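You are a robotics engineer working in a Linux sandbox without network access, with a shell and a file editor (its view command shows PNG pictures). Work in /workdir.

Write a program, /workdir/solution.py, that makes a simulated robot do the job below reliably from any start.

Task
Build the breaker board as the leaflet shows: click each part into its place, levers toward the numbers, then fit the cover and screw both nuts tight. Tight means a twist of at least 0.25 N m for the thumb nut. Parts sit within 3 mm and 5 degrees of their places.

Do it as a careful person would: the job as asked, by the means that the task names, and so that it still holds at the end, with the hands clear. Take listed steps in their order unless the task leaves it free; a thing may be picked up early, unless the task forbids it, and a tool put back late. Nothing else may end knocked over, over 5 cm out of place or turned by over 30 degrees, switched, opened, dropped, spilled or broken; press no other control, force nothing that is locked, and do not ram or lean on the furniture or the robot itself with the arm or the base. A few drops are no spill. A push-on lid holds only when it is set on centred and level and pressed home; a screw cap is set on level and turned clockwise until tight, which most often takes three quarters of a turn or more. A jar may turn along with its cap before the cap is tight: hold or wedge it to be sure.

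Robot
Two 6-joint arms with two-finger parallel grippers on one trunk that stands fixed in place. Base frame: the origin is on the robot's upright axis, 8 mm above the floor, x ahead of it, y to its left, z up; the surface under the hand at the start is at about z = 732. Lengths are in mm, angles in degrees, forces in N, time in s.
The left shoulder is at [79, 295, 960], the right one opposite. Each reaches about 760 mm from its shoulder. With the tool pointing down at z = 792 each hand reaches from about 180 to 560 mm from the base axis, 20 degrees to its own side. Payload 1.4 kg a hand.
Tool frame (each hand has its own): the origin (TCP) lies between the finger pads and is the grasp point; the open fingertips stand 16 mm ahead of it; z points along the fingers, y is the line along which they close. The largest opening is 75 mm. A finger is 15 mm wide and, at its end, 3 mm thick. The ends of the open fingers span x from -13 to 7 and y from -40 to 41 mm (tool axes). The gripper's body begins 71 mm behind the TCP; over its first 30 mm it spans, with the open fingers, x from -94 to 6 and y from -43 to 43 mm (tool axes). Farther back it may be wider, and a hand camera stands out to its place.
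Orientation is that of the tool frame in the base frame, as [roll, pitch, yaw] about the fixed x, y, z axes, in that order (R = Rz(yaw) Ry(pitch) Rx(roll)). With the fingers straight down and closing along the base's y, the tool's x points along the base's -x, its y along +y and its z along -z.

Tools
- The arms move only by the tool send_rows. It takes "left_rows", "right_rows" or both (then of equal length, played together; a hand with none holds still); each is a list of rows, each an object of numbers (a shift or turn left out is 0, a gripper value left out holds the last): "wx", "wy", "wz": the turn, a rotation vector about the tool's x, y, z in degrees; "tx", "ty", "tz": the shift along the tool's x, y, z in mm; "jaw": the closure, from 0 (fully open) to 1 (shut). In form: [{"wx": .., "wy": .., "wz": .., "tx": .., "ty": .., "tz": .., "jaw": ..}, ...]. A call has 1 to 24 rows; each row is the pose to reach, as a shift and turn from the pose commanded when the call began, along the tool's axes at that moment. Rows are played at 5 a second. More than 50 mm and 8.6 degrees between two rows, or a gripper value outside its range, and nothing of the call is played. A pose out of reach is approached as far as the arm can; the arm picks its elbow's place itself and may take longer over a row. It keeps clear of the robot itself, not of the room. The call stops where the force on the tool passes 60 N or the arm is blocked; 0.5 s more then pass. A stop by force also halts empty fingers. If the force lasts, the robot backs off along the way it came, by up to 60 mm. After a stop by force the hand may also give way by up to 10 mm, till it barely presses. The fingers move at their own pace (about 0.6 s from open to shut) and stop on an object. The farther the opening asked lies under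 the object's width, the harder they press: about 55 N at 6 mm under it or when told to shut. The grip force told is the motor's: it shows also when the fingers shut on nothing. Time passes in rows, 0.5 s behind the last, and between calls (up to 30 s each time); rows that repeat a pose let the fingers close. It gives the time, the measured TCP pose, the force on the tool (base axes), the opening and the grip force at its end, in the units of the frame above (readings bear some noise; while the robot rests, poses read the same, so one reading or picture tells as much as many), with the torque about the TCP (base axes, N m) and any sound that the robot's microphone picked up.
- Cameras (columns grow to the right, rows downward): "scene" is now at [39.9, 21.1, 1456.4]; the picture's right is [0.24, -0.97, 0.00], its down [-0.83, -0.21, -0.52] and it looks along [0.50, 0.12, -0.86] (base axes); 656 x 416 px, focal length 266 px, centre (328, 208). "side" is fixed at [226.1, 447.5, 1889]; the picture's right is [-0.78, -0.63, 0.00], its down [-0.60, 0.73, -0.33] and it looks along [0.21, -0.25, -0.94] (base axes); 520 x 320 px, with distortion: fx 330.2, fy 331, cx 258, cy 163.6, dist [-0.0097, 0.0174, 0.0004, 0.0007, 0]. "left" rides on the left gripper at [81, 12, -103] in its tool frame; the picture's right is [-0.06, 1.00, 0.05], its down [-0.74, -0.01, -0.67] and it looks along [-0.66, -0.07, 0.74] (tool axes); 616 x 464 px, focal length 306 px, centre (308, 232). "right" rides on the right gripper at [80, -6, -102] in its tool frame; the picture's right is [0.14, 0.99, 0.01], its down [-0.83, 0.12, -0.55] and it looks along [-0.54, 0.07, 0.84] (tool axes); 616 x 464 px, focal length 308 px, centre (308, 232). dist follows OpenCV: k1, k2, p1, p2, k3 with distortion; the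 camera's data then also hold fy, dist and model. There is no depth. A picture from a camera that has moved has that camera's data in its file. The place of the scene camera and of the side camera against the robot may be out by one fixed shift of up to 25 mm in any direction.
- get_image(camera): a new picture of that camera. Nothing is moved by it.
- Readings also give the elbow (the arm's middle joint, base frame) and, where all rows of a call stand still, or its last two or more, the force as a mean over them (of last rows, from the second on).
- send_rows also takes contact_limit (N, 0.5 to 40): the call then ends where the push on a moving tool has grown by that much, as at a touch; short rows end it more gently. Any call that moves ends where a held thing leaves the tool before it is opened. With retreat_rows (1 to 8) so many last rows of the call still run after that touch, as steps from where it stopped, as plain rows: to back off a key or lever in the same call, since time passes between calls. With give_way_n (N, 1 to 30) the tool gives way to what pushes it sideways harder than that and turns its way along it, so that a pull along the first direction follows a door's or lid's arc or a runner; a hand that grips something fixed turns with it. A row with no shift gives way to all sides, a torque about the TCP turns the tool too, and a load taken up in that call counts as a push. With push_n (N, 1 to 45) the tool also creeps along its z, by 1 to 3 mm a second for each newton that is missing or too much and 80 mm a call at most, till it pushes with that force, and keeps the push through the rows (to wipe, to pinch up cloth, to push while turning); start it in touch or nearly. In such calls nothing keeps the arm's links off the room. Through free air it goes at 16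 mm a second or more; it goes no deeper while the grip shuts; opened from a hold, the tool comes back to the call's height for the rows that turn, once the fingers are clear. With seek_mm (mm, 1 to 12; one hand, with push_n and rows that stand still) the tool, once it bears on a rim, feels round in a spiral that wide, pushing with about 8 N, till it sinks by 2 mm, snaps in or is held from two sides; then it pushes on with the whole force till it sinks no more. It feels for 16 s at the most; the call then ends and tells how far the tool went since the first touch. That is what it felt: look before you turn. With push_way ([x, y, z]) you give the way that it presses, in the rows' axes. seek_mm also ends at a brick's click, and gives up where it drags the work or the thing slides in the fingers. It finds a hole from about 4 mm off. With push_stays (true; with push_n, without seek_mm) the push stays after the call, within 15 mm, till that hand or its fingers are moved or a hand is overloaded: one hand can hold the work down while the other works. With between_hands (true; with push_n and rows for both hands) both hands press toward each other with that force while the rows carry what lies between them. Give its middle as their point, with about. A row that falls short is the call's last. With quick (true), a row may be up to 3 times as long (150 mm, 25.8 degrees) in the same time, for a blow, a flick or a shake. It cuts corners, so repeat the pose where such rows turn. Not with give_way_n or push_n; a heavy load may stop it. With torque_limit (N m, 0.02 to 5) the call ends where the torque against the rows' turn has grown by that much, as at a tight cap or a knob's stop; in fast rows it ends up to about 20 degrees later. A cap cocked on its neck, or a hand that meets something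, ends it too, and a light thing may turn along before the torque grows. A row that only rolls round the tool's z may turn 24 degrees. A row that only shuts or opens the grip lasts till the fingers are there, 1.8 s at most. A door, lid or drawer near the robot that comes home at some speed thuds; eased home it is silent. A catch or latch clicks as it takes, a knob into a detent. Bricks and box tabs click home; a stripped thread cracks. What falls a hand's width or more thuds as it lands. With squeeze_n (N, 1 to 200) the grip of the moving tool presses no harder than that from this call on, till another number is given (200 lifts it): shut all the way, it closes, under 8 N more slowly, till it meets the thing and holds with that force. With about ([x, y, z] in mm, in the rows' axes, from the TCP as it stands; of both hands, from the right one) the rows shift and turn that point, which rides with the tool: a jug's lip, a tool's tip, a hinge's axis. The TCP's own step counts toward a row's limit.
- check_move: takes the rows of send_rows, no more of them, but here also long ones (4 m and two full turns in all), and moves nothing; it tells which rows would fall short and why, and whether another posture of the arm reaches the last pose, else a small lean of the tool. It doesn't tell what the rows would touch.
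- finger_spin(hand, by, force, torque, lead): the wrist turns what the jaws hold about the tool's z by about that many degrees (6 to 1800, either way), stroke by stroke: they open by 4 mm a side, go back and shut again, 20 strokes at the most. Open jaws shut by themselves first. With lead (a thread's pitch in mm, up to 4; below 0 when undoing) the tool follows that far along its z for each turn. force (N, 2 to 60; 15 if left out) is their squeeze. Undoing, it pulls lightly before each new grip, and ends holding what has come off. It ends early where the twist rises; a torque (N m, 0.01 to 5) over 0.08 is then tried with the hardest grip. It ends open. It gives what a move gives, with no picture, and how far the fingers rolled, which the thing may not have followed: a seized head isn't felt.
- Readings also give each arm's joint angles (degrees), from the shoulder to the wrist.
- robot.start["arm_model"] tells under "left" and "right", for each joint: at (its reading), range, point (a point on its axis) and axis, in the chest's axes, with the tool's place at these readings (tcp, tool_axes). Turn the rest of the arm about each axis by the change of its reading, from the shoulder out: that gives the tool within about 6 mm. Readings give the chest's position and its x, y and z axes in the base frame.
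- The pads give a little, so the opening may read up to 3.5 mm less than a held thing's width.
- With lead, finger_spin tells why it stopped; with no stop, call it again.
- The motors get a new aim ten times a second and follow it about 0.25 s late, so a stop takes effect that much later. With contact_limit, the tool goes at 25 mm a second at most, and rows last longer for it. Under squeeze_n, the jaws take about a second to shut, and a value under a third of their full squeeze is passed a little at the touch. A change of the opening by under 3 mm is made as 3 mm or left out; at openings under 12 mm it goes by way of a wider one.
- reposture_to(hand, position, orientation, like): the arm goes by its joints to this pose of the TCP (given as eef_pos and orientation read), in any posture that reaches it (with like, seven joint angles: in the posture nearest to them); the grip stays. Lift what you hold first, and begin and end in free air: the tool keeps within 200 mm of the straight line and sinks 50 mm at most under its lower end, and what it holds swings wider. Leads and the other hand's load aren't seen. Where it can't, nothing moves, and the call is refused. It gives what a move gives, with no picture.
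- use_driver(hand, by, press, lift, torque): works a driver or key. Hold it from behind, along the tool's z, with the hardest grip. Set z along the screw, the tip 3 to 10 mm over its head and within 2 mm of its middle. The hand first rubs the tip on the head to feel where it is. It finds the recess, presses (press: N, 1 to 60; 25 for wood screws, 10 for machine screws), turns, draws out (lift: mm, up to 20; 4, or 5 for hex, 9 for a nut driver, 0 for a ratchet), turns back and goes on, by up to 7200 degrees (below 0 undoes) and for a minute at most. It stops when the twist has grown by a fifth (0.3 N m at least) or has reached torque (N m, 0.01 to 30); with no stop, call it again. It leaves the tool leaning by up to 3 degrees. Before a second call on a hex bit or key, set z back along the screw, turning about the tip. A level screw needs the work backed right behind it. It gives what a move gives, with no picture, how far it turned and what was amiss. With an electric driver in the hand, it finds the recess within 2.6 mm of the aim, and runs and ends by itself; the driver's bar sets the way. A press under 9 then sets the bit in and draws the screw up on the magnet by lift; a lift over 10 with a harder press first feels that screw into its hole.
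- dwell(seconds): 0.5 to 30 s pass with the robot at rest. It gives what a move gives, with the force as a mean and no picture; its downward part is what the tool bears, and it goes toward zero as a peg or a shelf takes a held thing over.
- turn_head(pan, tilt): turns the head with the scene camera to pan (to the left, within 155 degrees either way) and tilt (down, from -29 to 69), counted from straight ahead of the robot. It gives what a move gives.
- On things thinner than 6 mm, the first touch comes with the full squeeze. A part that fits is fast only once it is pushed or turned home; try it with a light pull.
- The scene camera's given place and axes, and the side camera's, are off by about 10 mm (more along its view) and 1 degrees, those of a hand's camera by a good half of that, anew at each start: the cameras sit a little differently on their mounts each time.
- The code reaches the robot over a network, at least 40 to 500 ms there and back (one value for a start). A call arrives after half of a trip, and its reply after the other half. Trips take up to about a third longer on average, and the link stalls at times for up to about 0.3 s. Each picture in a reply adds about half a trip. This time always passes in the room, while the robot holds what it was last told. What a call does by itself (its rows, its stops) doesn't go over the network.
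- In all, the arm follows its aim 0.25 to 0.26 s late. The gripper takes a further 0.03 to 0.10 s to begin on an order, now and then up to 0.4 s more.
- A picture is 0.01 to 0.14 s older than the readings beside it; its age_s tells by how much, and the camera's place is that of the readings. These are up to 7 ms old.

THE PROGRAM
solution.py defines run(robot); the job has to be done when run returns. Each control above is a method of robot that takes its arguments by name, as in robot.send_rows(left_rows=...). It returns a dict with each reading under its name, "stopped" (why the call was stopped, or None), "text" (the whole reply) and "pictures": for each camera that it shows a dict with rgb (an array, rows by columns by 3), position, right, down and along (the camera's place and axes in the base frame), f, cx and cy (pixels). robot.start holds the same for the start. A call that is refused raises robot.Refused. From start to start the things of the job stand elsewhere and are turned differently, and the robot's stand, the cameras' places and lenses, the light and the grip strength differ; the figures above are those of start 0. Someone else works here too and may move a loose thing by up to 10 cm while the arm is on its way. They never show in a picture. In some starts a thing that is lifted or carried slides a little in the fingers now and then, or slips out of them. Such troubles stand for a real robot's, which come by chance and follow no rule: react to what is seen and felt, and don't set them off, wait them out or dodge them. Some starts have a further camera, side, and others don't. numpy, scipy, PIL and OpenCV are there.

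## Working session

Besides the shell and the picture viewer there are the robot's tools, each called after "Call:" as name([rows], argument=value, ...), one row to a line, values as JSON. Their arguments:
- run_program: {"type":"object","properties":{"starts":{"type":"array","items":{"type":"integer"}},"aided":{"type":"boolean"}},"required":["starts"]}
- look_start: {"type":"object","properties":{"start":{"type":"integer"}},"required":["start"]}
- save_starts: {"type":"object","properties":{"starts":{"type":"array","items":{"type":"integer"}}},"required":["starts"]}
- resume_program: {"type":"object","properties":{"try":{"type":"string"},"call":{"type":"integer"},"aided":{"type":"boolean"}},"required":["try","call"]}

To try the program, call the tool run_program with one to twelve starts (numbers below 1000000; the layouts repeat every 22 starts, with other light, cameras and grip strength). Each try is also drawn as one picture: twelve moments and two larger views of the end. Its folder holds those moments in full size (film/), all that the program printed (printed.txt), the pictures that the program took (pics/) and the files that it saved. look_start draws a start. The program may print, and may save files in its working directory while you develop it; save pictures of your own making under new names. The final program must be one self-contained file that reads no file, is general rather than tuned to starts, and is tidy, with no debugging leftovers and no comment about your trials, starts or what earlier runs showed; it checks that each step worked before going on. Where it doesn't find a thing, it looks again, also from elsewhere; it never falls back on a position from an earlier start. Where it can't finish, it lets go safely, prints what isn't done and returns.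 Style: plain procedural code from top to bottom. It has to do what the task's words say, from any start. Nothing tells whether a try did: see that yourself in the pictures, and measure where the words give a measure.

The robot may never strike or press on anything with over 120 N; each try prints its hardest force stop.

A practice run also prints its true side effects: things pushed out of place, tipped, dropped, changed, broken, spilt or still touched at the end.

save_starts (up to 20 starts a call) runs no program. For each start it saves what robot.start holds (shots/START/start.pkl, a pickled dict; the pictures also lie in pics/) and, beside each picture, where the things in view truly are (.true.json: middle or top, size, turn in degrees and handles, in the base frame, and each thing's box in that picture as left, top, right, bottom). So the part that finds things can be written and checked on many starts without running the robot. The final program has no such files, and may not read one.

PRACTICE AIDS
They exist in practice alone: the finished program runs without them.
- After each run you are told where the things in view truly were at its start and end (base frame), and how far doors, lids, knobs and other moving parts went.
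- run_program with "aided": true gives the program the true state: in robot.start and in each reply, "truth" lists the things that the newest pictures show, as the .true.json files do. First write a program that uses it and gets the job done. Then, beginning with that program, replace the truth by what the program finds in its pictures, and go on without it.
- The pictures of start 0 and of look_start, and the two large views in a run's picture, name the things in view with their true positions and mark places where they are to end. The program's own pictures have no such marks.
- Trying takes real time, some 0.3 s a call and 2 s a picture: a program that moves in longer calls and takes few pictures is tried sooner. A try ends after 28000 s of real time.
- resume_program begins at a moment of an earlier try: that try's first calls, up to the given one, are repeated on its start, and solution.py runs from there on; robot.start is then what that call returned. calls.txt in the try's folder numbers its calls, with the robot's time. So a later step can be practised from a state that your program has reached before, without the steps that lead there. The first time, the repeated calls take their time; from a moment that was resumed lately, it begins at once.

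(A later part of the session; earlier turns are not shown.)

```bash
cd /workdir && cat src/60_planning.py
```

```text
# ---------------------------------------------------------------- choosing grips and places

WORK_LOW, WORK_HIGH = np.array([-80, -35, -50, -78, -68, -110]), np.array([80, 100, 76, 80, 68, 110])
CARRY_HEIGHT, CELL, GRID = 108.0, 4.0, (450, 300)
REGRIP_COST = 7.0


def gripper_balls(hand, gaps):
    """Middles (one set for each opening) and radii of balls that fill a gripper, its wrist and its camera."""
    balls = []
    for z, back, thick in ((14.5, -8, 3), (9, -13, 4.2), (3, -18, 5.2), (-4, -24, 6.5), (-12, -31, 8.2),
                           (-21, -40, 12), (-32, -56, 16.5), (-46, -90, 21)):
        for x in np.linspace(back + thick / 2, 7 - thick / 2, 2 + int((7 - back - thick) / max(thick, 11))):
            balls += [(x, k * thick / 2, z, thick / 2, k) for k in (-1, 1)]
    balls += [(x, y, -71, 21, 0) for x in (-78, -55, -33, -10) for y in (-29, 0, 29)]
    balls += [(-44, 0, -110, 34, 0), (-44, 0, -165, 52, 0)]
    balls.append((*carry(S.arms[hand].mount.value, np.array([0, 0, -11.0])), 21, 0))
    balls = np.array(balls)
    return balls[:, :3] + np.multiply.outer(np.asarray(gaps) / 2, balls[:, 4:] * [0, 1, 0]), balls[:, 3]


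def blocks_of(shape, T):
    thick = (shape.high - shape.low).min(1) > 2
    return [(inv(T @ pose((low + high) / 2)), (high - low) / 2)
            for low, high in zip(shape.low[thick] * S.scale, shape.high[thick] * S.scale)]


def obstacles(*without):
    return [block for thing in known_things() if thing.parent not in HANDS and thing not in without
            for block in blocks_of(thing.shape, pose_of(thing))]


def clearance(middles, radii, blocks):
    """How far each set of balls stays from the blocks."""
    least = np.full(len(middles), 99.0)
    for back, half in blocks:
        near = size(carry(back, middles[:, 0])) < size(half) + 240
        out = np.abs(carry(back, middles[near])) - half
        least[near] = np.minimum(least[near], (size(np.maximum(out, 0)) - radii).min(1))
    return least


def tightness(room):
    return np.where(room > 1, 16 * np.exp(-np.maximum(room, 0) / 4), np.inf)


def opening_for(width):
    return np.minimum(width + 20, 75)


def grip_families(kind):
    """Where a thing can be pinched: the point, the turn that lays y along the closing line, width, cost and use."""
    across_x, across_y, across_z = rot(2, 90), np.eye(4), rot(0, 90)
    if kind in MODULES:
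        w = MODULES[kind][1]
        return ([((0, 0, 56), across_y, 45, 0, 'fit')]
                + [((x, 0, 58.5), across_y, 45, 0.5, 'fit') for x in (0, 0.4 * w, -0.4 * w)]
                + [((0, y, z), across_x, 2 * w, cost, 'move') for y, z, cost in ((0, 42, 0), (0, 56, 1), (-28, 35, 2), (28, 35, 2))]
                + [((x, y, 22), across_z, 44, 2, 'move') for x in (0.4 * w, -0.4 * w) for y in (-35, 35)])
    if kind in BARS:
        return ([((x, 0, 18), across_y, 11.4, abs(x) / 6, 'fit') for x in (0, -7, 7)]
                + [((x, y, 14), across_z, BAR_TOP, abs(x) / 25, 'pass') for x in (0, -23, 23) for y in (-4, 4)])
    if kind == 'nut':
        return [((0, 0, z), rot(2, angle), NUT_WIDTH, 0, 'fit') for angle in range(0, 180, 15) for z in (10, 11.5)]
    if kind == 'cover':
        return ([((0, 36.8, 61.5), across_y, 12.7, 0, 'fit')]
                + [((x, 36.8, 61.5), across_y, 12.7, 0, 'move') for x in (-32, 32)]
                + [((x, RAIL_Y, 45), across_x, 29, 1, 'move') for x in (-135.5, 135.5)]
                + [((x, -55.3, 45), across_y, 39.4, 1 + abs(x) / 100, 'move') for x in (-85, -45, 0, 45, 85)])
    return [((x, RAIL_Y, 44), rot(2, angle), 11, 0, 'move') for x in (-STUD_X, STUD_X) for angle in range(0, 180, 15)]


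def grips_of(thing):
    """All grips on a kind of thing, as tool poses in its frame."""
    key = 'bar' if thing.kind in BARS else thing.kind
    if key not in S.grips:
        rows = [(pose(np.multiply(point, S.scale)) @ across @ rot(2, flip) @ rot(1, angle) @ shift(0, 0, -8),
                 width * S.scale, cost, use) for point, across, width, cost, use in grip_families(thing.kind)
                for flip in (0, 180) for angle in np.arange(0, 360, 7.5)]
        tools, widths, costs, uses = (np.array(column) for column in zip(*rows))
        middles, radii = gripper_balls('left', opening_for(widths))
        room = clearance(carry(tools, middles), radii, blocks_of(thing.shape, np.eye(4)))
        keep = room > 0.5
        S.grips[key] = Record(tools=tools[keep], widths=widths[keep], uses=uses[keep], costs=(costs + 3 * ramp(room, 4, 0))[keep])
    return S.grips[key]


def body_room(hand, tools):
    """How far the gripper stays from the robot's own stand and shoulder."""
    balls = np.array([(-10, 38, -15, 62), (-10, -38, -15, 62), (-58, 0, -68, 102), (94, 0, -122, 47.0)])
    middles = carry(tools, balls[:, :3])
    stand = size(np.maximum(np.abs(middles) - (127, 410, 833), 0))
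    shoulder = size((middles - SHOULDER[hand])[..., :2]) - 25
    return (np.minimum(stand, shoulder) - balls[:, 3]).min(-1)


def posture_cost(hand, tools):
    q, room = inverse(hand, tools), body_room(hand, tools)
    margin = np.minimum(q - WORK_LOW, WORK_HIGH - q)
    cost = ramp(margin, 18, 0) ** 2 @ [2, 2, 2, 1, 2, 1.5] + 6 * ramp(q[..., 2], 15, -50) ** 2 + 5 * ramp(room, 55, 22) ** 2
    wrist = tools[..., :3, 3] - tools[..., :3, :3] @ np.array(TOOL)
    clear = (size((wrist - SHOULDER[hand])[..., :2]) > 170) & (wrist[..., 0] > 150) & (room > 22)
    return np.where((margin.min(-1) > 0) & clear, cost, np.inf)


def reach_cost(hand, tools):
    """The cost of the postures at tool poses and above them."""
    return posture_cost(hand, tools) + 0.2 * posture_cost(hand, shift(0, 0, 90) @ tools)


def table_cost(hand, tools, widths):
    middles, radii = gripper_balls(hand, opening_for(widths))
    room = (middles * tools[:, None, 2, :3]).sum(2) + tools[:, 2, 3:] - radii - table_z()
    tips, rest = room[:, radii < 3].min(1), room[:, radii > 5].min(1)
    upright = (tips > -0.5) & (np.abs(tools[:, 2, 1]) < 0.6) & (tools[:, 2, 2] < -0.3)
    return np.where(upright, 2 * ramp(tips, 2, -1) + 0.5 * tightness(rest) + 2 * (1 + tools[:, 2, 2]), np.inf)


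def crowding_cost(hand, tools, widths, blocks):
    middles, radii = gripper_balls(hand, opening_for(widths))
    return tightness(clearance(carry(tools, middles), radii, blocks))


def grip_costs(thing, T, blocks, before=0.0):
    """For both hands, the cost of each grip on the thing at the pose T, added to a cost before."""
    grips = grips_of(thing)
    tools, costs = T @ grips.tools, np.zeros((2, len(grips.costs))) + grips.costs / 2 + before
    for hand, cost in zip(HANDS, costs):
        cost += reach_cost(hand, tools)
        live = np.isfinite(cost)
        cost[live] += table_cost(hand, tools[live], grips.widths[live])
        live = np.isfinite(cost)
        cost[live] += crowding_cost(hand, tools[live], grips.widths[live], blocks)
    return costs


def resting_poses(kind):
    """The ways a thing can lie on the table, with its middle over the origin; upright comes first."""
    turns = [np.eye(4)]
    if kind in MODULES:
        turns += [rot(1, 90), rot(1, -90), rot(0, 90), rot(0, -90)] + [rot(1, 180)] * (kind == 'blanking module')
    if kind in BARS:
        turns += [rot(0, 90), rot(0, -90)]
    shape = S.shapes[kind]
    return [shift(0, 0, np.ptp(carry(T, shape.box)[:, 2]) * S.scale / 2) @ T @ pose(-shape.middle * S.scale) for T in turns]


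def rest_of(thing, T):
    return max(resting_poses(thing.kind), key=lambda rest: rest[2, :3] @ T[2, :3])


def cells(points):
    return points[..., :2] / CELL + [0, GRID[0] / 2]


def outline(thing, T=None):
    return carry(pose_of(thing) if T is None else T, thing.shape.box * S.scale)


def room_map(*without, lane=1):
    """The distance from each cell of the table to the nearest thing or to the lane that is kept free."""
    free = 1 - lane * S.lane
    for thing in known_things():
        if thing.parent not in HANDS and thing not in without:
            fill(free, cells(outline(thing)), 0)
    return cv2.distanceTransform(free, cv2.DIST_L2, 5) * CELL


def learn_ground():
    """The table is known to lie between the things that stand on it."""
    inside = np.zeros(GRID, np.uint8)
    fill(inside, cells(np.concatenate([outline(thing) for thing in known_things()])), 1)
    S.ground = CELL * (cv2.distanceTransform(inside, cv2.DIST_L2, 5) - cv2.distanceTransform(1 - inside, cv2.DIST_L2, 5))


def footprint(thing, rest):
    """Points in the thing's frame that cover the table under it in a resting pose."""
    half = outline(thing, rest).max(0)
    xs, ys = (np.linspace(-reach, reach, 2 + int(reach / 12)) for reach in half[:2])
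    return carry(inv(rest), np.array([(x, y, 0) for x in xs for y in ys]))


def free_spots(thing):
    """For each resting pose: poses on free table, and their costs."""
    room, groups = room_map(thing), []
    rows, columns = np.nonzero((room > 20) & (S.ground > 4) & (np.arange(GRID[1]) * CELL < 620))
    for rest in resting_poses(thing.kind)[:3] if len(rows) else ():
        chosen = S.random.integers(0, len(rows), 6000)
        spots = rot(2, S.random.uniform(-180, 180, len(chosen)))
        spots[:, :3, 3] = np.c_[columns[chosen] * CELL, (rows[chosen] - GRID[0] / 2) * CELL, np.full(len(chosen), table_z())]
        under = cells(carry(spots @ rest, footprint(thing, rest)))
        inside = sample(S.ground, under)
        costs = (tightness((sample(room, under).min(1) - 8) / 2.5) + size(spots[:, :2, 3] - middle_of(thing)[:2]) / 400
                 + np.where(inside.min(1) > -0.3 * size(thing.shape.box[0] - thing.shape.middle) - 8,
                            3 * ramp(inside.min(1), 5, -25), np.inf))
        keep = np.flatnonzero(np.isfinite(costs))[:1500]
        groups.append((shift(0, 0, table_z()) @ rest, spots[keep] @ rest, costs[keep]))
    return groups


def rough_costs(thing, costs, rest, spots):
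    """The least cost of any of the rated grips at each spot, other things left aside."""
    grips, least = grips_of(thing), np.full(len(spots), np.inf)
    for hand, cost in zip(HANDS, costs):
        cost = cost + table_cost(hand, rest @ grips.tools, grips.widths)
        for i in np.argsort(cost)[:16]:
            if np.isfinite(cost[i]):
                least = np.minimum(least, cost[i] + reach_cost(hand, spots @ grips.tools[i]))
    return least


def slide_path(thing, start, end):
    """Poses along which a thing is drawn over the table: it turns only once it is well on its way."""
    middle = pose(thing.shape.middle * S.scale)
    return [pose(between(start @ middle, end @ middle, part)[:3, 3], between(start, end, part ** 2)[:3, :3]) @ inv(middle)
            for part in np.linspace(0, 1, 13)[1:]]


def slide_costs(thing, spot, picks, blocks, room):
    path = np.array(slide_path(thing, pose_of(thing), spot))
    touching = (sample(room, cells(carry(path, footprint(thing, resting_poses(thing.kind)[0])))) < 5).any(1)
    costs = grip_costs(thing, spot, blocks, picks) + 12 * touching.sum()
    for T in path[2:-1:3]:
        costs = np.maximum(costs, grip_costs(thing, T, blocks, np.where(np.isfinite(costs), picks, np.inf)))
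    return costs


def as_plan(thing, costs, spot=None, extra=0.0):
    side, grip = np.unravel_index(costs.argmin(), costs.shape)
    return Record(thing=thing, hand=HANDS[side], grip=grip, spot=spot, cost=costs.min() + extra)


def plan_move(thing, goal, direct=True):
    """The next grip, and the spot to set the thing down at unless the grip serves the goal at once."""
    blocks = obstacles(thing)
    picks = grip_costs(thing, pose_of(thing), blocks, thing.tried)
    best = as_plan(thing, picks + goal, extra=0 if direct else np.inf)
    if best.cost < picks.min() + goal.min() + REGRIP_COST or np.isinf(picks.min()):
        return best
    groups, room = free_spots(thing), room_map(thing)
    if not groups:
        return best
    spots, costs = (np.concatenate([group[k] for group in groups]) for k in (1, 2))
    there = np.concatenate([rough_costs(thing, picks, *group[:2]) for group in groups])
    for _ in range(3):
        onward = costs + REGRIP_COST + np.concatenate([rough_costs(thing, goal, *group[:2]) for group in groups])
        for i in np.argsort(there + onward)[:120]:
            if there[i] + onward[i] < best.cost - 1.5:
                move = (slide_costs(thing, spots[i], picks, blocks, room) if thing.kind == 'cover'
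                        else grip_costs(thing, spots[i], blocks, picks))
                plan = as_plan(thing, move, spots[i], costs[i] + REGRIP_COST + grip_costs(thing, spots[i], blocks, goal).min())
                best = min(best, plan, key=lambda option: option.cost)
        if best.cost < picks.min() + onward.min() + REGRIP_COST + 6 or np.isinf(onward.min(initial=np.inf)):
            break
        varied = np.argsort(onward + S.random.uniform(0, 12, len(onward)))[:30]
        goal = np.min([grip_costs(thing, spots[i], blocks, onward[i]) for i in varied], 0)
    return best


def plan_rake(thing, without):
    """A way to draw a thing along under the shut fingertips, to where it can be gripped."""
    T, blocks, room = pose_of(thing), obstacles(thing, *without), room_map(thing, *without, lane=0)
    tops = [np.r_[middle_of(thing)[:2], outline(thing)[:, 2].max()]]
    if thing.kind == 'cover':
        tops = carry(T, corners((-135, -45, COVER_TOP), (135, 30, COVER_TOP)) * S.scale)
    under, moves = carry(T, footprint(thing, rest_of(thing, T))), []
    for way in (far * rot(2, angle)[:3, 0] for far in (45, 80, 120, 170) for angle in range(0, 360, 20)):
        path = cells(under + np.linspace(way * 20 / size(way), way, 8)[:, None])
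        if sample(room, path).min() > 10 and sample(S.ground, path)[-1].mean() > 8:
            moves.append((grip_costs(thing, pose(way) @ T, blocks).min() + size(way) / 50, way))
    best = Record(cost=np.inf)
    for hand in HANDS:
        tools, tips = S.turns[S.turns[:, 2, 2] < -0.4], corners((-5.8, -2.9, 16), (7, 2.9, 16))
        tips = tips[carry(tools, tips)[..., 2].argmin(1)]
        tools[:, :3, 3] = min(tops, key=lambda top: size(top - SHOULDER[hand])) - carry(tools, tips[:, None])[:, 0]
        middles, radii = gripper_balls(hand, 0.0)
        balls, radii = carry(tools, middles[radii > 5]), radii[radii > 5]
        start = posture_cost(hand, tools) + tightness((balls[..., 2] - radii).min(1) - table_z() - 5) + 3 * tools[:, 2, 2] + 3
        start += tightness(clearance(balls, radii, blocks + blocks_of(thing.shape, T)))
        live = np.argsort(start)[:80]
        for cost, way in sorted(moves, key=lambda move: move[0])[:12]:
            costs = cost + start[live] + np.max([posture_cost(hand, pose(part * way) @ tools[live]) + tightness(
                clearance(balls[live] + part * way, radii, blocks)) for part in (0.33, 0.67, 1)], 0)
            if costs.min() < best.cost:
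                i = live[costs.argmin()]
                best = Record(thing=thing, hand=hand, grip=None, hold=inv(T) @ tools[i], tip=tips[i], way=way, cost=costs.min())
    return best


def spot_for(hand, thing):
    """Where a hand can set down its load as it holds it."""
    before = np.full((2, len(grips_of(thing).costs)), np.inf)
    before[HANDS.index(hand), thing.grip] = 0
    blocks, options = obstacles(thing), []
    for rest, spots, costs in free_spots(thing):
        for i in np.argsort(costs + rough_costs(thing, before, rest, spots))[:60]:
            options.append((costs[i] + grip_costs(thing, spots[i], blocks, before).min(), spots[i]))
    return min([(30.0, thing.origin)] + options, key=lambda option: option[0])[1]


def fit_costs(thing, seats):
    """The cost of each grip for putting the thing into the best of these seats, with the plate at its station."""
    grips = grips_of(thing)
    lean = np.degrees(np.arccos(np.clip(-grips.tools[:, 2, 2], -1, 1)))
    costs = np.where((grips.uses == 'fit') & (lean < 40), (lean / 25) ** 4, np.inf)
    board = [(S.plate.shape, S.station)] + [(part.shape, S.station @ part.place.value) for part in fitted_parts()]
    blocks = [block for shape, T in board for block in blocks_of(shape, T)]
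    return np.min([grip_costs(thing, S.station @ seat, blocks, costs) for seat in seats], 0)


def meeting_costs(hand, tool):
    """For each way to turn a thing where the hands meet, the cost of having this tool pose on it."""
    tools = shift(370, 0, table_z() + 175) @ S.turns @ tool
    wrist, costs = -tools[:, :3, :3] @ np.array(TOOL), np.full(len(tools), np.inf)
    apart = (wrist[:, 1] * SIDE[hand] > 50) & (wrist[:, 2] > -10)
    costs[apart] = posture_cost(hand, tools[apart]) + 0.3 * posture_cost(hand, tools[apart] @ shift(0, 0, -55))
    return costs + 8 * ramp(wrist[:, 1] * SIDE[hand], 120, 60) + 8 * ramp(wrist[:, 2], 70, -10)


def passing_pairs(thing):
    """Grips to give and to take a bar by; for each pair, how near the grippers come and what meeting costs each giver."""
    grips = grips_of(thing)
    if S.pairs is None:
        giving = np.flatnonzero((grips.uses == 'pass') & (grips.tools[:, 1, 2] * grips.tools[:, 1, 3] < -5))
        taking = np.flatnonzero((grips.uses == 'fit') & (grips.tools[:, 2, 2] < -0.85))
        middles, radii = gripper_balls('left', opening_for(grips.widths) + 6)
        balls = carry(grips.tools, middles)
        room = np.array([[(cdist(balls[a], balls[b]) - radii - radii[:, None]).min() for b in taking] for a in giving])
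        meeting = []
        for giver in HANDS:
            takes = np.array([meeting_costs(OTHER[giver], tool) for tool in grips.tools[taking]])
            meeting.append([(takes + meeting_costs(giver, tool)).min(1) for tool in grips.tools[giving]])
        S.pairs = giving, taking, tightness(room), np.array(meeting)
    return S.pairs


def plan_passing(thing, seats):
    """The cost, the other hand's grip and the pose of a bar that is to change hands."""
    giving, taking, near, _ = passing_pairs(thing)
    taker = OTHER[thing.parent]
    takes = fit_costs(thing, seats)[HANDS.index(taker), taking] + near[list(giving).index(thing.grip)]
    costs = np.array([meeting_costs(taker, tool) for tool in grips_of(thing).tools[taking]])
    costs += takes[:, None] + meeting_costs(thing.parent, inv(thing.place.value))
    grip, way = np.unravel_index(costs.argmin(), costs.shape)
    return costs.min(), taking[grip], shift(370, 0, table_z() + 175) @ S.turns[way]


def goal_costs(thing, seats):
    """As fit_costs, but a bar may also get there by way of the other hand."""
    costs = fit_costs(thing, seats)
    if thing.kind in BARS:
        giving, taking, near, meeting = passing_pairs(thing)
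        costs[:, giving] = (near + 0.5 * meeting + costs[::-1, None, taking]).min(2) + 2
    return costs


def plan_next(thing, seats, direct=True, waiting=()):
    """The next move on a thing's way to a seat. Where no grip gets at it, it is raked, or a neighbour goes first."""
    best, middle = plan_move(thing, goal_costs(thing, seats), direct), middle_of(thing)[:2]
    least = np.inf if np.isinf(best.cost) else grip_costs(thing, pose_of(thing), obstacles(thing), thing.tried).min()
    if least < 14:
        return best
    way = np.linspace(middle, middle + 130 * unit(SHOULDER[HANDS[int(middle[1] < 0)]][:2] - middle), 8)
    others = [other for other in known_things() if other.parent == 'table' and other not in (thing, S.plate, *waiting)]
    others.sort(key=lambda other: cdist(way, carry(pose_of(other), other.shape.edges[:, :3] * S.scale)[:, :2]).min())
    blocker = None
    for count in range(min(len(others), 3) + 1 if len(waiting) < 3 else 1):
        extra = sum(30 if other.kind == 'cover' else 9 for other in others[:count])
        gripped = grip_costs(thing, pose_of(thing), obstacles(thing, *others[:count]), thing.tried).min() if count else np.inf
        rake = plan_rake(thing, others[:count]) if min(gripped, least - extra) > 14 else Record(cost=np.inf)
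        if extra + min(gripped, rake.cost + 8) < least:
            least = extra + min(gripped, rake.cost + 8)
            best, blocker = (best, others[count - 1]) if count else (rake, None)
    if blocker:
        lane = S.lane
        S.lane = cv2.line(lane.copy(), *(tuple(cell) for cell in cells(way[::7]).astype(int).tolist()), 1, int(130 / CELL))
        aside = plan_next(blocker, seats_of(blocker.kind), False, (thing, *waiting))
        S.lane, best = lane, aside if np.isfinite(aside.cost) else best
    return best


def lane_of(drag):
    """The cells that the plate and the low parts of the grippers sweep, and those between it and the robot."""
    lane = np.zeros(GRID, np.uint8)
    fill(lane, cells(outline(S.plate, shift(-130, 0, 0) @ drag.path[-1])), 1)
    for T in [pose_of(S.plate)] + drag.path:
        fill(lane, cells(outline(S.plate, T)), 1)
        for hand, grip in drag.grips.items():
            middles, radii = gripper_balls(hand, 30.0)
            middles = carry(T @ grips_of(S.plate).tools[grip], middles)
            fill(lane, cells(middles[middles[:, 2] - radii < table_z() + 84]), 1)
    return cv2.dilate(lane, cv2.getStructuringElement(cv2.MORPH_ELLIPSE, (7, 7)))


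def things_in(lane):
    def crosses(thing):
        own = np.zeros(GRID, np.uint8)
        fill(own, cells(outline(thing)), 1)
        return (own & lane).any()
    return [thing for thing in known_things() if thing.parent == 'table' and thing is not S.plate and crosses(thing)]


def work_cost(T):
    """How awkward the plate's far ends are for the hands when it has the pose T."""
    along = T[:3, 0] * np.sign(T[1, 0])
    ends = [(hand, T[:3, 3] - 105 * S.scale * SIDE[hand] * along + [0, 0, 72], bearing(-SIDE[hand] * along)) for hand in HANDS]
    return sum(min(posture_cost(hand, tool_down(place, heading, 22)), 12) for hand, place, heading in ends)


def plan_drag():
    """Where both hands are to draw the plate by its studs, so that each of them reaches all of its slots."""
    start, grips, drags = pose_of(S.plate), grips_of(S.plate), []
    sides = np.sign(grips.tools[:, 0, 3] * start[1, 0]) * [[1], [-1]]
    picks = grip_costs(S.plate, start, [], np.where(sides > 0, 0, np.inf))
    picks += np.minimum(grip_costs(S.plate, start, obstacles(S.plate)), 20)
    for x in (330, 355, 380, 405, 430):
        for y in (-50, -25, 0, 25, 50):
            for heading in (-10, 0, 10):
                end = shift(x, y, table_z()) @ rot(2, heading + 90 * np.sign(start[1, 0]))
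                costs = grip_costs(S.plate, end, [], picks)
                drag = Record(path=slide_path(S.plate, start, end), grips=dict(zip(HANDS, costs.argmin(1))))
                drag.lane = lane_of(drag)
                crossed = things_in(drag.lane)
                drag.cost = (0.3 * costs.min(1).sum() + 2.5 * work_cost(end) + abs(heading) / 20
                             + 30 * ramp(sample(S.ground, cells(end[None, :3, 3]))[0], 60, 15)
                             + sum(12 if thing.kind == 'cover' else 2 for thing in crossed))
                drags.append(drag)
    return min(drags, key=lambda drag: drag.cost)
```

```bash
cd /workdir && ls runs | tail -5 && cat dev/hooks.py dev/full.py dev/res.sh dev/sm.py dev/build.py
```

```text
025_start2
026_start10
026_start7
027_start29
027_start32
import pickle, time, traceback
np.set_printoptions(precision=2, suppress=True, linewidth=200)
KIND={'breaker board back plate':'plate','breaker board cover':'cover','thumb nut':'nut'}
D=Record(t0=time.time(),f=None,calls=[],pics=0,n=0,most=3)
def kind_of(name): return KIND.get(name,name.replace(' circuit',''))
def log(*a):
    if D.f is None: D.f=open('log.txt','w')
    print('[%d %.0f/%.0f]'%(D.n,getattr(S,'reply',{}).get('clock',0),time.time()-D.t0),*a,file=D.f,flush=True)
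def truth_pose(t):
    k=kind_of(t['name']);sh=S.shapes[k]
    T=rot(2,t['yaw'])@(np.eye(4) if t['tilt']<45 else rot(0,90) if 'bar' in k else rot(2,180)@rot(1,-90))
    T[:3,3]=t['centre']-T[:3,:3]@sh.middle*S.scale;T[2,3]-=carry(T,sh.box*S.scale)[:,2].min();return T
def note_fit(view,thing,fit,found):
    if fit is None: log('    fit',D.pics,thing.kind,None);return
    log('    fit',D.pics,thing.kind,'OK' if found else 'no','m%.2f n%d s%.1f'%(fit.match,fit.count,fit.strain),np.round(twist(inv(seen_from(view,thing)[0])@fit.T),1))
    with open('fits.pkl','ab') as f: pickle.dump((D.pics,thing.kind,found,fit.edges.pixel.astype('f4'),fit.weight.astype('f2')),f)
class Spy:
    def __init__(s,r): s.r=r;s.start=r.start;s.Refused=r.Refused
    def __getattr__(s,name):
        def call(**k):
            r=getattr(s.r,name)(**k);D.n+=1
            if name=='get_image':
                D.pics+=1;D.truth=r.get('truth');p=r['pictures'][k['camera']]
                rec=dict(pic=D.pics,data={a:b for a,b in p.items() if a!='rgb'},truth=D.truth)
                cv2.imwrite('p%04d.jpg'%D.pics,p['rgb'][...,::-1],[cv2.IMWRITE_JPEG_QUALITY,97,cv2.IMWRITE_JPEG_SAMPLING_FACTOR,cv2.IMWRITE_JPEG_SAMPLING_FACTOR_444])
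                with open('p%04d.pkl'%D.pics,'wb') as f: pickle.dump((k['camera'],rec,{a:b for a,b in vars(S).items() if a not in('robot','shapes','reply','grips','first_views','turns','ground','lane','pairs','drag')}),f)
            else:
                with open('calls.pkl','ab') as f: pickle.dump(dict(n=D.n,name=name,args=k,reply={a:b for a,b in r.items() if a not in('pictures','truth')},aim={h:S.arms[h].aim for h in HANDS}),f)
            return r
        return call
def from_truth():
    for t in S.robot.start['truth']:
        thing=[x for x in lost_things() if x.kind==kind_of(t['name'])][0];T=truth_pose(t);assign(thing,'table',T,level_doubt(thing,T,1.5,1.5,.3))
def the(kind,i=0): return [t for t in S.things if t.kind==kind][i]
def brief(r):
    import re
    return ' | '.join(l for l in r['text'].split('\n') if l.strip() and not re.match(r'(clock|left_|right_|chest|head|truth)',l))[:700]


def goto(h,T,gap=None):
    return play({h:lead(h,swing(S.arms[h].q,joints_for(h,T)))},None if gap is None else {h:gap})
def st(h,tag):
    a=S.arms[h];T=tool_of(h);log(tag,'tip',np.round(carry(T,np.array([0,0,16.]))-[0,0,table_z()],1),'lag',np.round(inverse(h,a.aim)-a.q,2),'F',a.force,S.reply[h+'_torque'],'gap',a.gap,S.reply['stopped'])
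def calib():
    for h in HANDS:
        s=SIDE[h]
        for p,yaw,tilt,gap in(([330,330*s,980],10*s,0,75),([330,200*s,960],-35*s,0,50),([430,250*s,900],-25*s,10,75)):
            goto(h,tool_down(p,yaw,tilt),gap);v=take_view(h);f=learn_mount(v);log('mount',f.match,twist(S.arms[h].mount.value));look(h,(),4)
        log(h,S.arms[h].bend.value,S.scale,table_z())
        goto(h,tool_down([300,350*s,950],0,0))
def checkpoint(*a):
    log('CHECKPOINT',*a);pickle.dump((D.n,D.pics,{k:v for k,v in vars(S).items() if k not in('robot','reply','first_views')}),open('cp%d.pkl'%D.n,'wb'))
def resume(robot,fn):
    D.n,D.pics,st=pickle.load(open(fn,'rb'));vars(S).update(st);S.robot=Spy(robot);S.shapes=make_shapes();S.grips={};S.pairs=None
    for t in S.things: t.shape=S.shapes[t.kind];t.tried=0.
def note_guess(view,thing,f):
    if f.worth>.5: log('    guess',D.pics,thing.kind,'w%.2f m%.2f p%.2f sh%.2f n%d'%(f.worth,f.match,f.paint,f.shown,f.count))
def against_truth(truth):
    if not truth: return
    bad=[];es=[]
    for t in truth:
        k=kind_of(t['name']);T=shift(0,0,table_z())@truth_pose(t);c=[x for x in known_things() if x.kind==k]
        if not c: bad.append(k+' lost');continue
        m=min(c,key=lambda x:size(middle_of(x)-t['centre']));d=size(middle_of(m)[:2]-t['centre'][:2]);es.append(d)
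        a=0 if k=='nut' else min(size(twist(inv(T@rot(2,z))@pose_of(m))[3:]) for z in((0,180) if k in(*BARS,'blanking module') else (0,)))
        if d>30 or a>6: bad.append('%s %.0fmm %.0fdeg'%(k,d,a))
    p=[t for t in truth if 'plate' in t['name']][0]
    log('TRUTH err %.1f max %.1f scale %.3f/%.3f z %.1f/%.0f'%(np.median(es),max(es),S.scale,p['size'][0]/300,table_z(),p['foot_top_z'][0]),bad,[S.arms[h].bend.value[:3].round(1) for h in HANDS])
def describe(p):
    t=p.thing;n=t.kind[:3]+t.kind[6:7]
    if np.isinf(p.cost): return n+':INF'
    T=pose_of(t)@(p.hold if p.grip is None else grips_of(t).tools[p.grip])
    return '%s%s%s%d:%.0f'%(n,'~' if p.grip is None else '>' if p.spot is not None else '!',p.hand[0],round(np.degrees(np.arccos(np.clip(-T[2,2],-1,1)))),p.cost)+(' q%s at%s to%s'%(inverse(p.hand,T).astype(int),middle_of(t)[:2].astype(int),p.way.round() if p.grip is None else p.spot is not None and p.spot[:2,3].astype(int)) if D.long else '')
D.long=True
D.most=4
#!/bin/bash
# res.sh rundir call [extra python]: builds a solution that resumes the whole job from that checkpoint
cat > /tmp/res.py <<P
D.most=4
def begin(robot): resume(robot.r,'/workdir/runs/$1/cp$2.pkl');note_reply(robot.start)
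def build(undone):
    undone[:]=pickle.load(open('/workdir/runs/$1/cp$2.pkl','rb'))[2]['undone']
    if len(undone)==len(STEPS): persist(bring_plate)
    while len(undone)>D.until: persist(advance,*undone[0]);undone.pop(0)
D.until=0
$3
P
python3 dev/build.py /tmp/res.py
import sys,glob,re
# compact story of a run
for d in sorted(glob.glob('/workdir/runs/%s*'%sys.argv[1])):
    out=[];t=''
    L=open(d+'/log.txt').read().split('\n')
    for l in L:
        m=re.match(r'\[(\d+) (\d+)/(\d+)\]\s+(\S+)(.*)',l)
        if not m:
            if re.match(r'\w+(Error|Exception)',l): out.append(l[:150])
            continue
        n,k,r=m[1],m[4],m[5].strip();t=m[2]+'/'+m[3]
        if k=='TRUTH': out.append('%ss '%m[2]+r[:r.rfind('[array')])
        elif k=='PLAN': out.append('%s@%s'%(r.split(' q[')[0],n))
        elif k=='ABOVE': out.append('a')
        elif k=='DOWN': out[-1]+='.'
        elif k=='SETBACK': out.append('<<%s @%s>>'%(r,n))
        elif k=='CUT': out.append('CUT(%s)'%r[:70]) if 'torque' not in r and 'twist' not in r else out.append('tq')
        elif k=='TIGHT': out.append('T:'+' '.join(r.split()[:2]))
        elif k=='SEATED': out.append('ok')
    print('==',d[14:],t,' '.join(out))
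import sys,glob,re
# build.py final | build.py <experiment file or ->
src=''.join(open(f).read().rstrip('\n')+'\n\n\n' for f in sorted(glob.glob('/workdir/src/*.py')))
if sys.argv[1]=='final': src=''.join(l for l in src.splitlines(True) if '#DEV' not in l).rstrip('\n')+'\n'
else: src+=open('/workdir/dev/hooks.py').read()+open(sys.argv[1]).read()
compile(src,'solution.py','exec');open('/workdir/solution.py','w').write(src);print(len(src.splitlines()),'lines')
```

```bash
cd /workdir && python3 dev/sm.py 027; grep -v -e ' fit ' -e settle -e stepped runs/027_start29/log.txt | awk -F'[][ ]' '$2>=660 && $2<=900' | cut -c1-190
```

```text
== 027_start29 1956/2187 100s err 11.7 max 16.0 scale 0.929/0.923 z 741.2/743 []  earl>r30:13@49 blan>r15:25@74 neul>r0:23@99 earb~r24:3@124 earb>l15:24@137 neul!r0:13@197 a. ok earb!l15:12@259 a. ok maiw>l0:18@320 maiw>l45:10@346 maiw!l0:1@371 a.. ok earl!r15:2@407 a. ok sura!r22:4@455 a. ok stob>l37:11@492 stob!l15:2@518 a.. ok gey >r8:10@549 gey !r15:2@578 a. ok plur!r8:7@613 a. ok plur>r30:10@643 plur!r15:2@666 a. ok ligb!l22:5@698 a. ok ligb!r15:8@733 a. <<the light breaker didn't click @769>> ligb!r0:3@787 a. ok blan>r38:14@824 <<the blanking module isn't where it was @853>> blan>r30:15@863 blan!r7:2@891 a. ok cov>l53:29@924 cov!l0:12@946 a. ok nut!r22:15@980 a. a. a. a. a. a. <<the nut won't go into its place @1058>> nut!r22:15@1075 a. a. a. a. a. a. <<the nut won't go into its place @1170>> nut!r22:15@1187 a. a. a. a. a. a. <<the nut won't go into its place @1303>> nut!r15:15@1320 <<the fingers didn't get the nut @1335>> nut!r23:15@1345 a. a. a. a. a. a. <<the nut won't go into its place @1433>>
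== 027_start32 992/945 116s err 7.0 max 11.5 scale 1.010/1.007 z 733.2/733 []  nut>l0:9@50 neul>r0:22@75 nut>r22:9@100 neul!r15:10@161 a. ok gey >r45:14@221 earb~r49:21@247 <<the earth bar isn't where it was @260>> stob>r0:11@323 stob>r23:12@349 stob>r22:11@374 plur>r22:12@399 earb~r52:18@425 <<the earth bar isn't where it was @439>> earb~r51:17@502 <<the earth bar isn't where it was @517>> earb:INF@531 <<no hand can get at the earth bar @531>> earb:INF@539 <<no hand can get at the earth bar @539>>
[666 968/1021] CHECKPOINT plug breaker 50
[666 968/1021] PLAN plur!r15:2 q[-14  30  17  29   7 -30] at[ 434 -390] toFalse
[677 983/1033]   round plug breaker [-2.18  0.46 -1.73  0.01  0.33 -0.09]
[678 985/1034]   pinch plug breaker 41.76867012978127 40.9
[681 988/1038]   held [0.91 0.05 1.61 0.06 0.36 0.  ]
[690 998/1051]   ABOVE (0, 0) [-1.15  2.76 14.58 -0.06  5.25  0.44] [-0.41  0.39]
[693 1001/1055]   DOWN plug breaker right 2.5 [-0.64 -0.12  1.84 -0.19  5.16 -0.15]
[695 1004/1060]   SEATED plug breaker right [-1.43  0.14  1.11 -0.03  0.54  0.  ] True
[698 1008/1064] CHECKPOINT light breaker 70
[698 1008/1064] PLAN ligb!l22:5 q[-10  50 -17  55  22 -86] at[521 238] toFalse
[712 1031/1080]   round light breaker [-2.48 -0.28 -0.65 -0.29  0.04 -0.04]
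[713 1032/1082]   pinch light breaker 41.77574326952727 40.7
[716 1035/1085]   held [ 3.16 -0.02 -0.17  0.22  0.24 -0.1 ]
[725 1048/1100]   ABOVE (0, 0) [ 1.23  1.24 16.86 -0.3   5.37 -0.1 ] [0.34 0.23]
[728 1052/1105]   DOWN light breaker left 2.5 [-0.85 -0.26  2.07  0.02  5.14  0.11]
[730 1054/1110]   SEATED light breaker left [-0.7   0.71  1.23  0.23  0.23 -0.07] True
[733 1058/1113] CHECKPOINT light breaker 90
[733 1058/1113] PLAN ligb!r15:8 q[  0  59 -30  59 -15 -93] at[ 557 -380] toFalse
[746 1080/1129]   round light breaker [-1.56 -0.51  0.08 -0.59 -0.21 -0.7 ]
[747 1081/1130]   pinch light breaker 41.77574326952727 41.0
[750 1084/1134]   held [ 2.3   0.29 -0.93  0.76  0.57  0.75]
[756 1092/1144]   ABOVE (0, 0) [-1.33  1.84 13.73  0.16  5.39 -0.35] [-0.49  0.4 ]
[759 1095/1149]   DOWN light breaker right 2.5 [-0.48  0.34  3.35  0.06  5.2  -0.03]
[761 1098/1155]   press 13 [-3.  -3.3 14.5] False
[762 1099/1156]   press 20 [-3.6 -4.5 21.9] False
[763 1100/1159]   press 27 [-4.3 -5.3 29.4] False
[764 1101/1161]   press 34 [-0.7 -1.6 32.9] False
[765 1102/1162]   press 41 [-1.6 -2.2 38.7] False
[766 1103/1164]   press 46 [-0.5 -2.  43.1] False
[769 1106/1172] SETBACK the light breaker didn't click
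[787 1132/1208] FOUND []
[787 1132/1208] CHECKPOINT light breaker 90
[787 1132/1208] PLAN ligb!r0:3 q[ 9 15 41 33  0 99] at[ 330 -213] toFalse
[797 1143/1217]   round light breaker [-0.64  0.97 -1.77  1.04 -0.38 -0.01]
[798 1144/1218]   pinch light breaker 41.77574326952727 40.7
[801 1148/1222]   held [ 0.26 -0.01  1.76 -0.99  0.56  0.13]
[815 1167/1245]   ABOVE (0, 0) [-0.98  2.88 13.8   0.2   5.61 -0.15] [-0.45  0.43]
[818 1170/1250]   DOWN light breaker right 2.5 [-0.21 -0.04  2.22 -0.09  5.05 -0.19]
[820 1172/1254]   press 13 [-2.8 -2.7 14.3] True
[821 1174/1256]   SEATED light breaker right [-0.59  0.06  1.32 -0.14  0.16 -0.27] True
[824 1178/1260] CHECKPOINT blanking module 110
[824 1178/1260] PLAN blan>r38:14 q[ 13  21  50  25 -36 101] at[ 299 -340] to[ 316 -340]
[835 1194/1274]   round blanking module [-0.29  1.1  -1.64  0.89 -0.32 -0.99]
[836 1196/1275]   pinch blanking module 41.82462136977527 41.0
[839 1199/1280]   held [-0.04 -0.17  1.49 -0.37  0.7   1.03]
[853 1222/1312] SETBACK the blanking module isn't where it was
[863 1235/1322]     guess 228 blanking module w1.23 m0.90 p0.92 sh1.00 n107
[863 1235/1322] FOUND []
[863 1235/1322] CHECKPOINT blanking module 110
[863 1235/1323] PLAN blan>r30:15 q[-45  48  13  52  19  37] at[ 302 -403] to[ 392 -396]
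[876 1253/1336]   round blanking module [-1.75  1.45 -1.84  0.19  0.85  0.37]
[877 1254/1337]   pinch blanking module 41.82462136977527 40.7
[880 1258/1341]   held [ 1.28 -0.08  1.69  0.09 -0.67 -0.75]
[891 1274/1358] CHECKPOINT blanking module 110
[891 1274/1358] PLAN blan!r7:2 q[-17  28  19  35  -4  36] at[ 393 -395] toFalse
```

```bash
cd /workdir && awk -F'[][ ]' '$2>=756 && $2<=824' runs/027_start29/log.txt | grep -v -e settle -e stepped | grep -e 'light' -e plate | cut -c1-130; cat dev/show.py; ls runs/027_start29 | grep -v '^p0' | grep -v '^cp'
```

```text
[756 1092/1144]     fit 205 light breaker OK m0.95 n136 s0.0 [-0.  -0.   0.1 -0.   0.  -0. ]
[756 1092/1144]     fit 205 plate OK m0.88 n181 s0.4 [ 0.1  0.4  0.2  0.1 -0.1  0. ]
[759 1095/1149]     fit 206 light breaker OK m0.92 n122 s0.1 [-0.1 -0.1  0.1 -0.1  0.1  0.1]
[759 1095/1149]     fit 206 plate OK m0.85 n190 s2.0 [-1.3  0.5  0.5  0.1  0.2 -0. ]
[759 1095/1149]   DOWN light breaker right 2.5 [-0.48  0.34  3.35  0.06  5.2  -0.03]
[769 1106/1172]     fit 207 light breaker OK m0.91 n121 s15.3 [-2.7  0.  -0.1 -0.   2.9 -0.2]
[769 1106/1172]     fit 207 plate OK m0.88 n160 s1.8 [-0.3 -0.8  1.7 -0.   0.2 -0. ]
[769 1106/1172] SETBACK the light breaker didn't click
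[778 1121/1195]     fit 208 light breaker OK m0.98 n136 s3.7 [-1.3  0.  -0.3  0.   1.4 -0.2]
[780 1124/1199]     fit 209 plate OK m0.90 n103 s1.0 [ 0.7  1.4 -2.   0.1 -0.2 -0.2]
[780 1124/1199]     fit 209 light breaker OK m0.99 n136 s0.4 [-0.1 -0.1 -0.2 -0.1  0.2 -0.1]
[786 1131/1207]     fit 210 plate OK m0.94 n140 s1.2 [ 0.8  1.  -1.   0.3 -0.3  0. ]
[786 1131/1207]     fit 210 light breaker OK m0.97 n170 s0.8 [ 1.2 -1.2  0.6  0.2 -0.   1.1]
[787 1132/1208] CHECKPOINT light breaker 90
[789 1134/1210]     fit 211 plate OK m0.97 n53 s2.0 [-1.9  0.5  0.9  0.3  0.4 -0. ]
[789 1134/1210]     fit 211 light breaker OK m0.94 n171 s0.9 [ 0.1  0.1  0.4  0.3 -0.2  0.2]
[791 1136/1212]     fit 212 plate OK m0.95 n71 s1.5 [-0.  -0.5 -1.6 -0.  -0.   0. ]
[791 1136/1212]     fit 212 light breaker OK m0.96 n170 s0.9 [ 0.2  0.3 -0.2  0.3 -0.1 -0. ]
[793 1138/1213]     fit 213 light breaker OK m0.96 n158 s0.2 [ 0.1  0.   0.2  0.1 -0.   0. ]
[797 1143/1217]   round light breaker [-0.64  0.97 -1.77  1.04 -0.38 -0.01]
[798 1144/1218]   pinch light breaker 41.77574326952727 40.7
[801 1148/1222]     fit 214 light breaker OK m0.92 n140 s0.3 [-0.2 -1.1 -0.  -1.  -0.2 -0.1]
[804 1155/1231]     fit 215 light breaker OK m0.93 n140 s0.3 [ 0.4  0.1  0.4  0.  -0.  -0. ]
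[804 1155/1231]     fit 215 plate OK m0.86 n274 s0.2 [ 0.  -0.6 -0.5 -0.1  0.1 -0. ]
[807 1159/1236]     fit 216 light breaker OK m0.93 n140 s0.5 [ 0.3  0.2  0.3  0.2 -0.1  0.1]
[807 1159/1236]     fit 216 plate OK m0.84 n210 s0.2 [-0.3 -0.1  0.5 -0.1  0.1  0. ]
[812 1164/1242]     fit 217 light breaker OK m0.93 n139 s0.2 [-0.   0.   0.2  0.   0.2 -0.1]
[812 1164/1242]     fit 217 plate OK m0.82 n218 s1.4 [-0.5  0.5  1.1 -0.   0.1 -0.1]
[815 1167/1245]     fit 218 light breaker OK m0.92 n139 s0.2 [ 0.   0.   0.2  0.   0.2 -0.1]
[815 1167/1245]     fit 218 plate OK m0.85 n220 s0.4 [-0.  -0.   0.6 -0.   0.1  0. ]
[818 1170/1250]     fit 219 light breaker OK m0.89 n124 s0.2 [-0.1 -0.1  0.1 -0.   0.3 -0. ]
[818 1170/1250]     fit 219 plate OK m0.81 n215 s0.4 [ 0.1 -0.5 -0.2 -0.1  0.   0.1]
[818 1170/1250]   DOWN light breaker right 2.5 [-0.21 -0.04  2.22 -0.09  5.05 -0.19]
[821 1174/1256]   SEATED light breaker right [-0.59  0.06  1.32 -0.14  0.16 -0.27] True
exec(open('/workdir/dev/lib.py').read())
# show.py run scale cols [crop x0,y0,x1,y1] [raw] pics...
a=sys.argv[1:];d=rundir(a[0]);k=float(a[1]);cols=int(a[2]);a=a[3:];crop=None
if ',' in a[0]: crop=[int(x) for x in a.pop(0).split(',')]
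raw=a[0]=='raw' and a.pop(0)
ids=[j for x in a for j in(range(int(x.split('-')[0]),int(x.split('-')[-1])+1))]
F=[] if raw else [f for f in stream(d+'/fits.pkl') if f[0] in ids];ims=[]
for i in ids:
    im=cv2.imread(d+'/p%04d.jpg'%i)
    if im is None: continue
    im=cv2.resize(cv2.convertScaleAbs(im,alpha=min(1.8,100/np.median(im))),None,fx=k,fy=k,interpolation=cv2.INTER_CUBIC if k>1 else cv2.INTER_AREA)
    for f in F:
        if f[0]==i:
            for p,w in zip(f[3],f[4]): cv2.circle(im,tuple(np.int32(((p+.5)*k-.5)*16)),int(6*k),((0,255,0) if f[2] else (255,255,0)) if w>.15 else (0,0,255),-1,16,4)
    if crop: c=[int(x*k) for x in crop];im=im[c[1]:c[3],c[0]:c[2]].copy()
    cv2.putText(im,str(i),(3,14),0,.5,(0,255,255),1);ims.append(im)
H=max(i.shape[0] for i in ims);W=max(i.shape[1] for i in ims);M=np.zeros((H*-(-len(ims)//cols),W*min(cols,len(ims)),3),'u1')
for n,i in enumerate(ims): M[n//cols*H:n//cols*H+i.shape[0],n%cols*W:n%cols*W+i.shape[1]]=i
cv2.imwrite('/workdir/v/a.png',M)
calls.pkl
calls.txt
film
film.png
fits.pkl
log.txt
pics
printed.txt
solution.py
```

```bash
cd /workdir && python3 dev/show.py 027_start29 0.8 3 raw 206 207 210 213 214 219
```

```text
(no output)
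```

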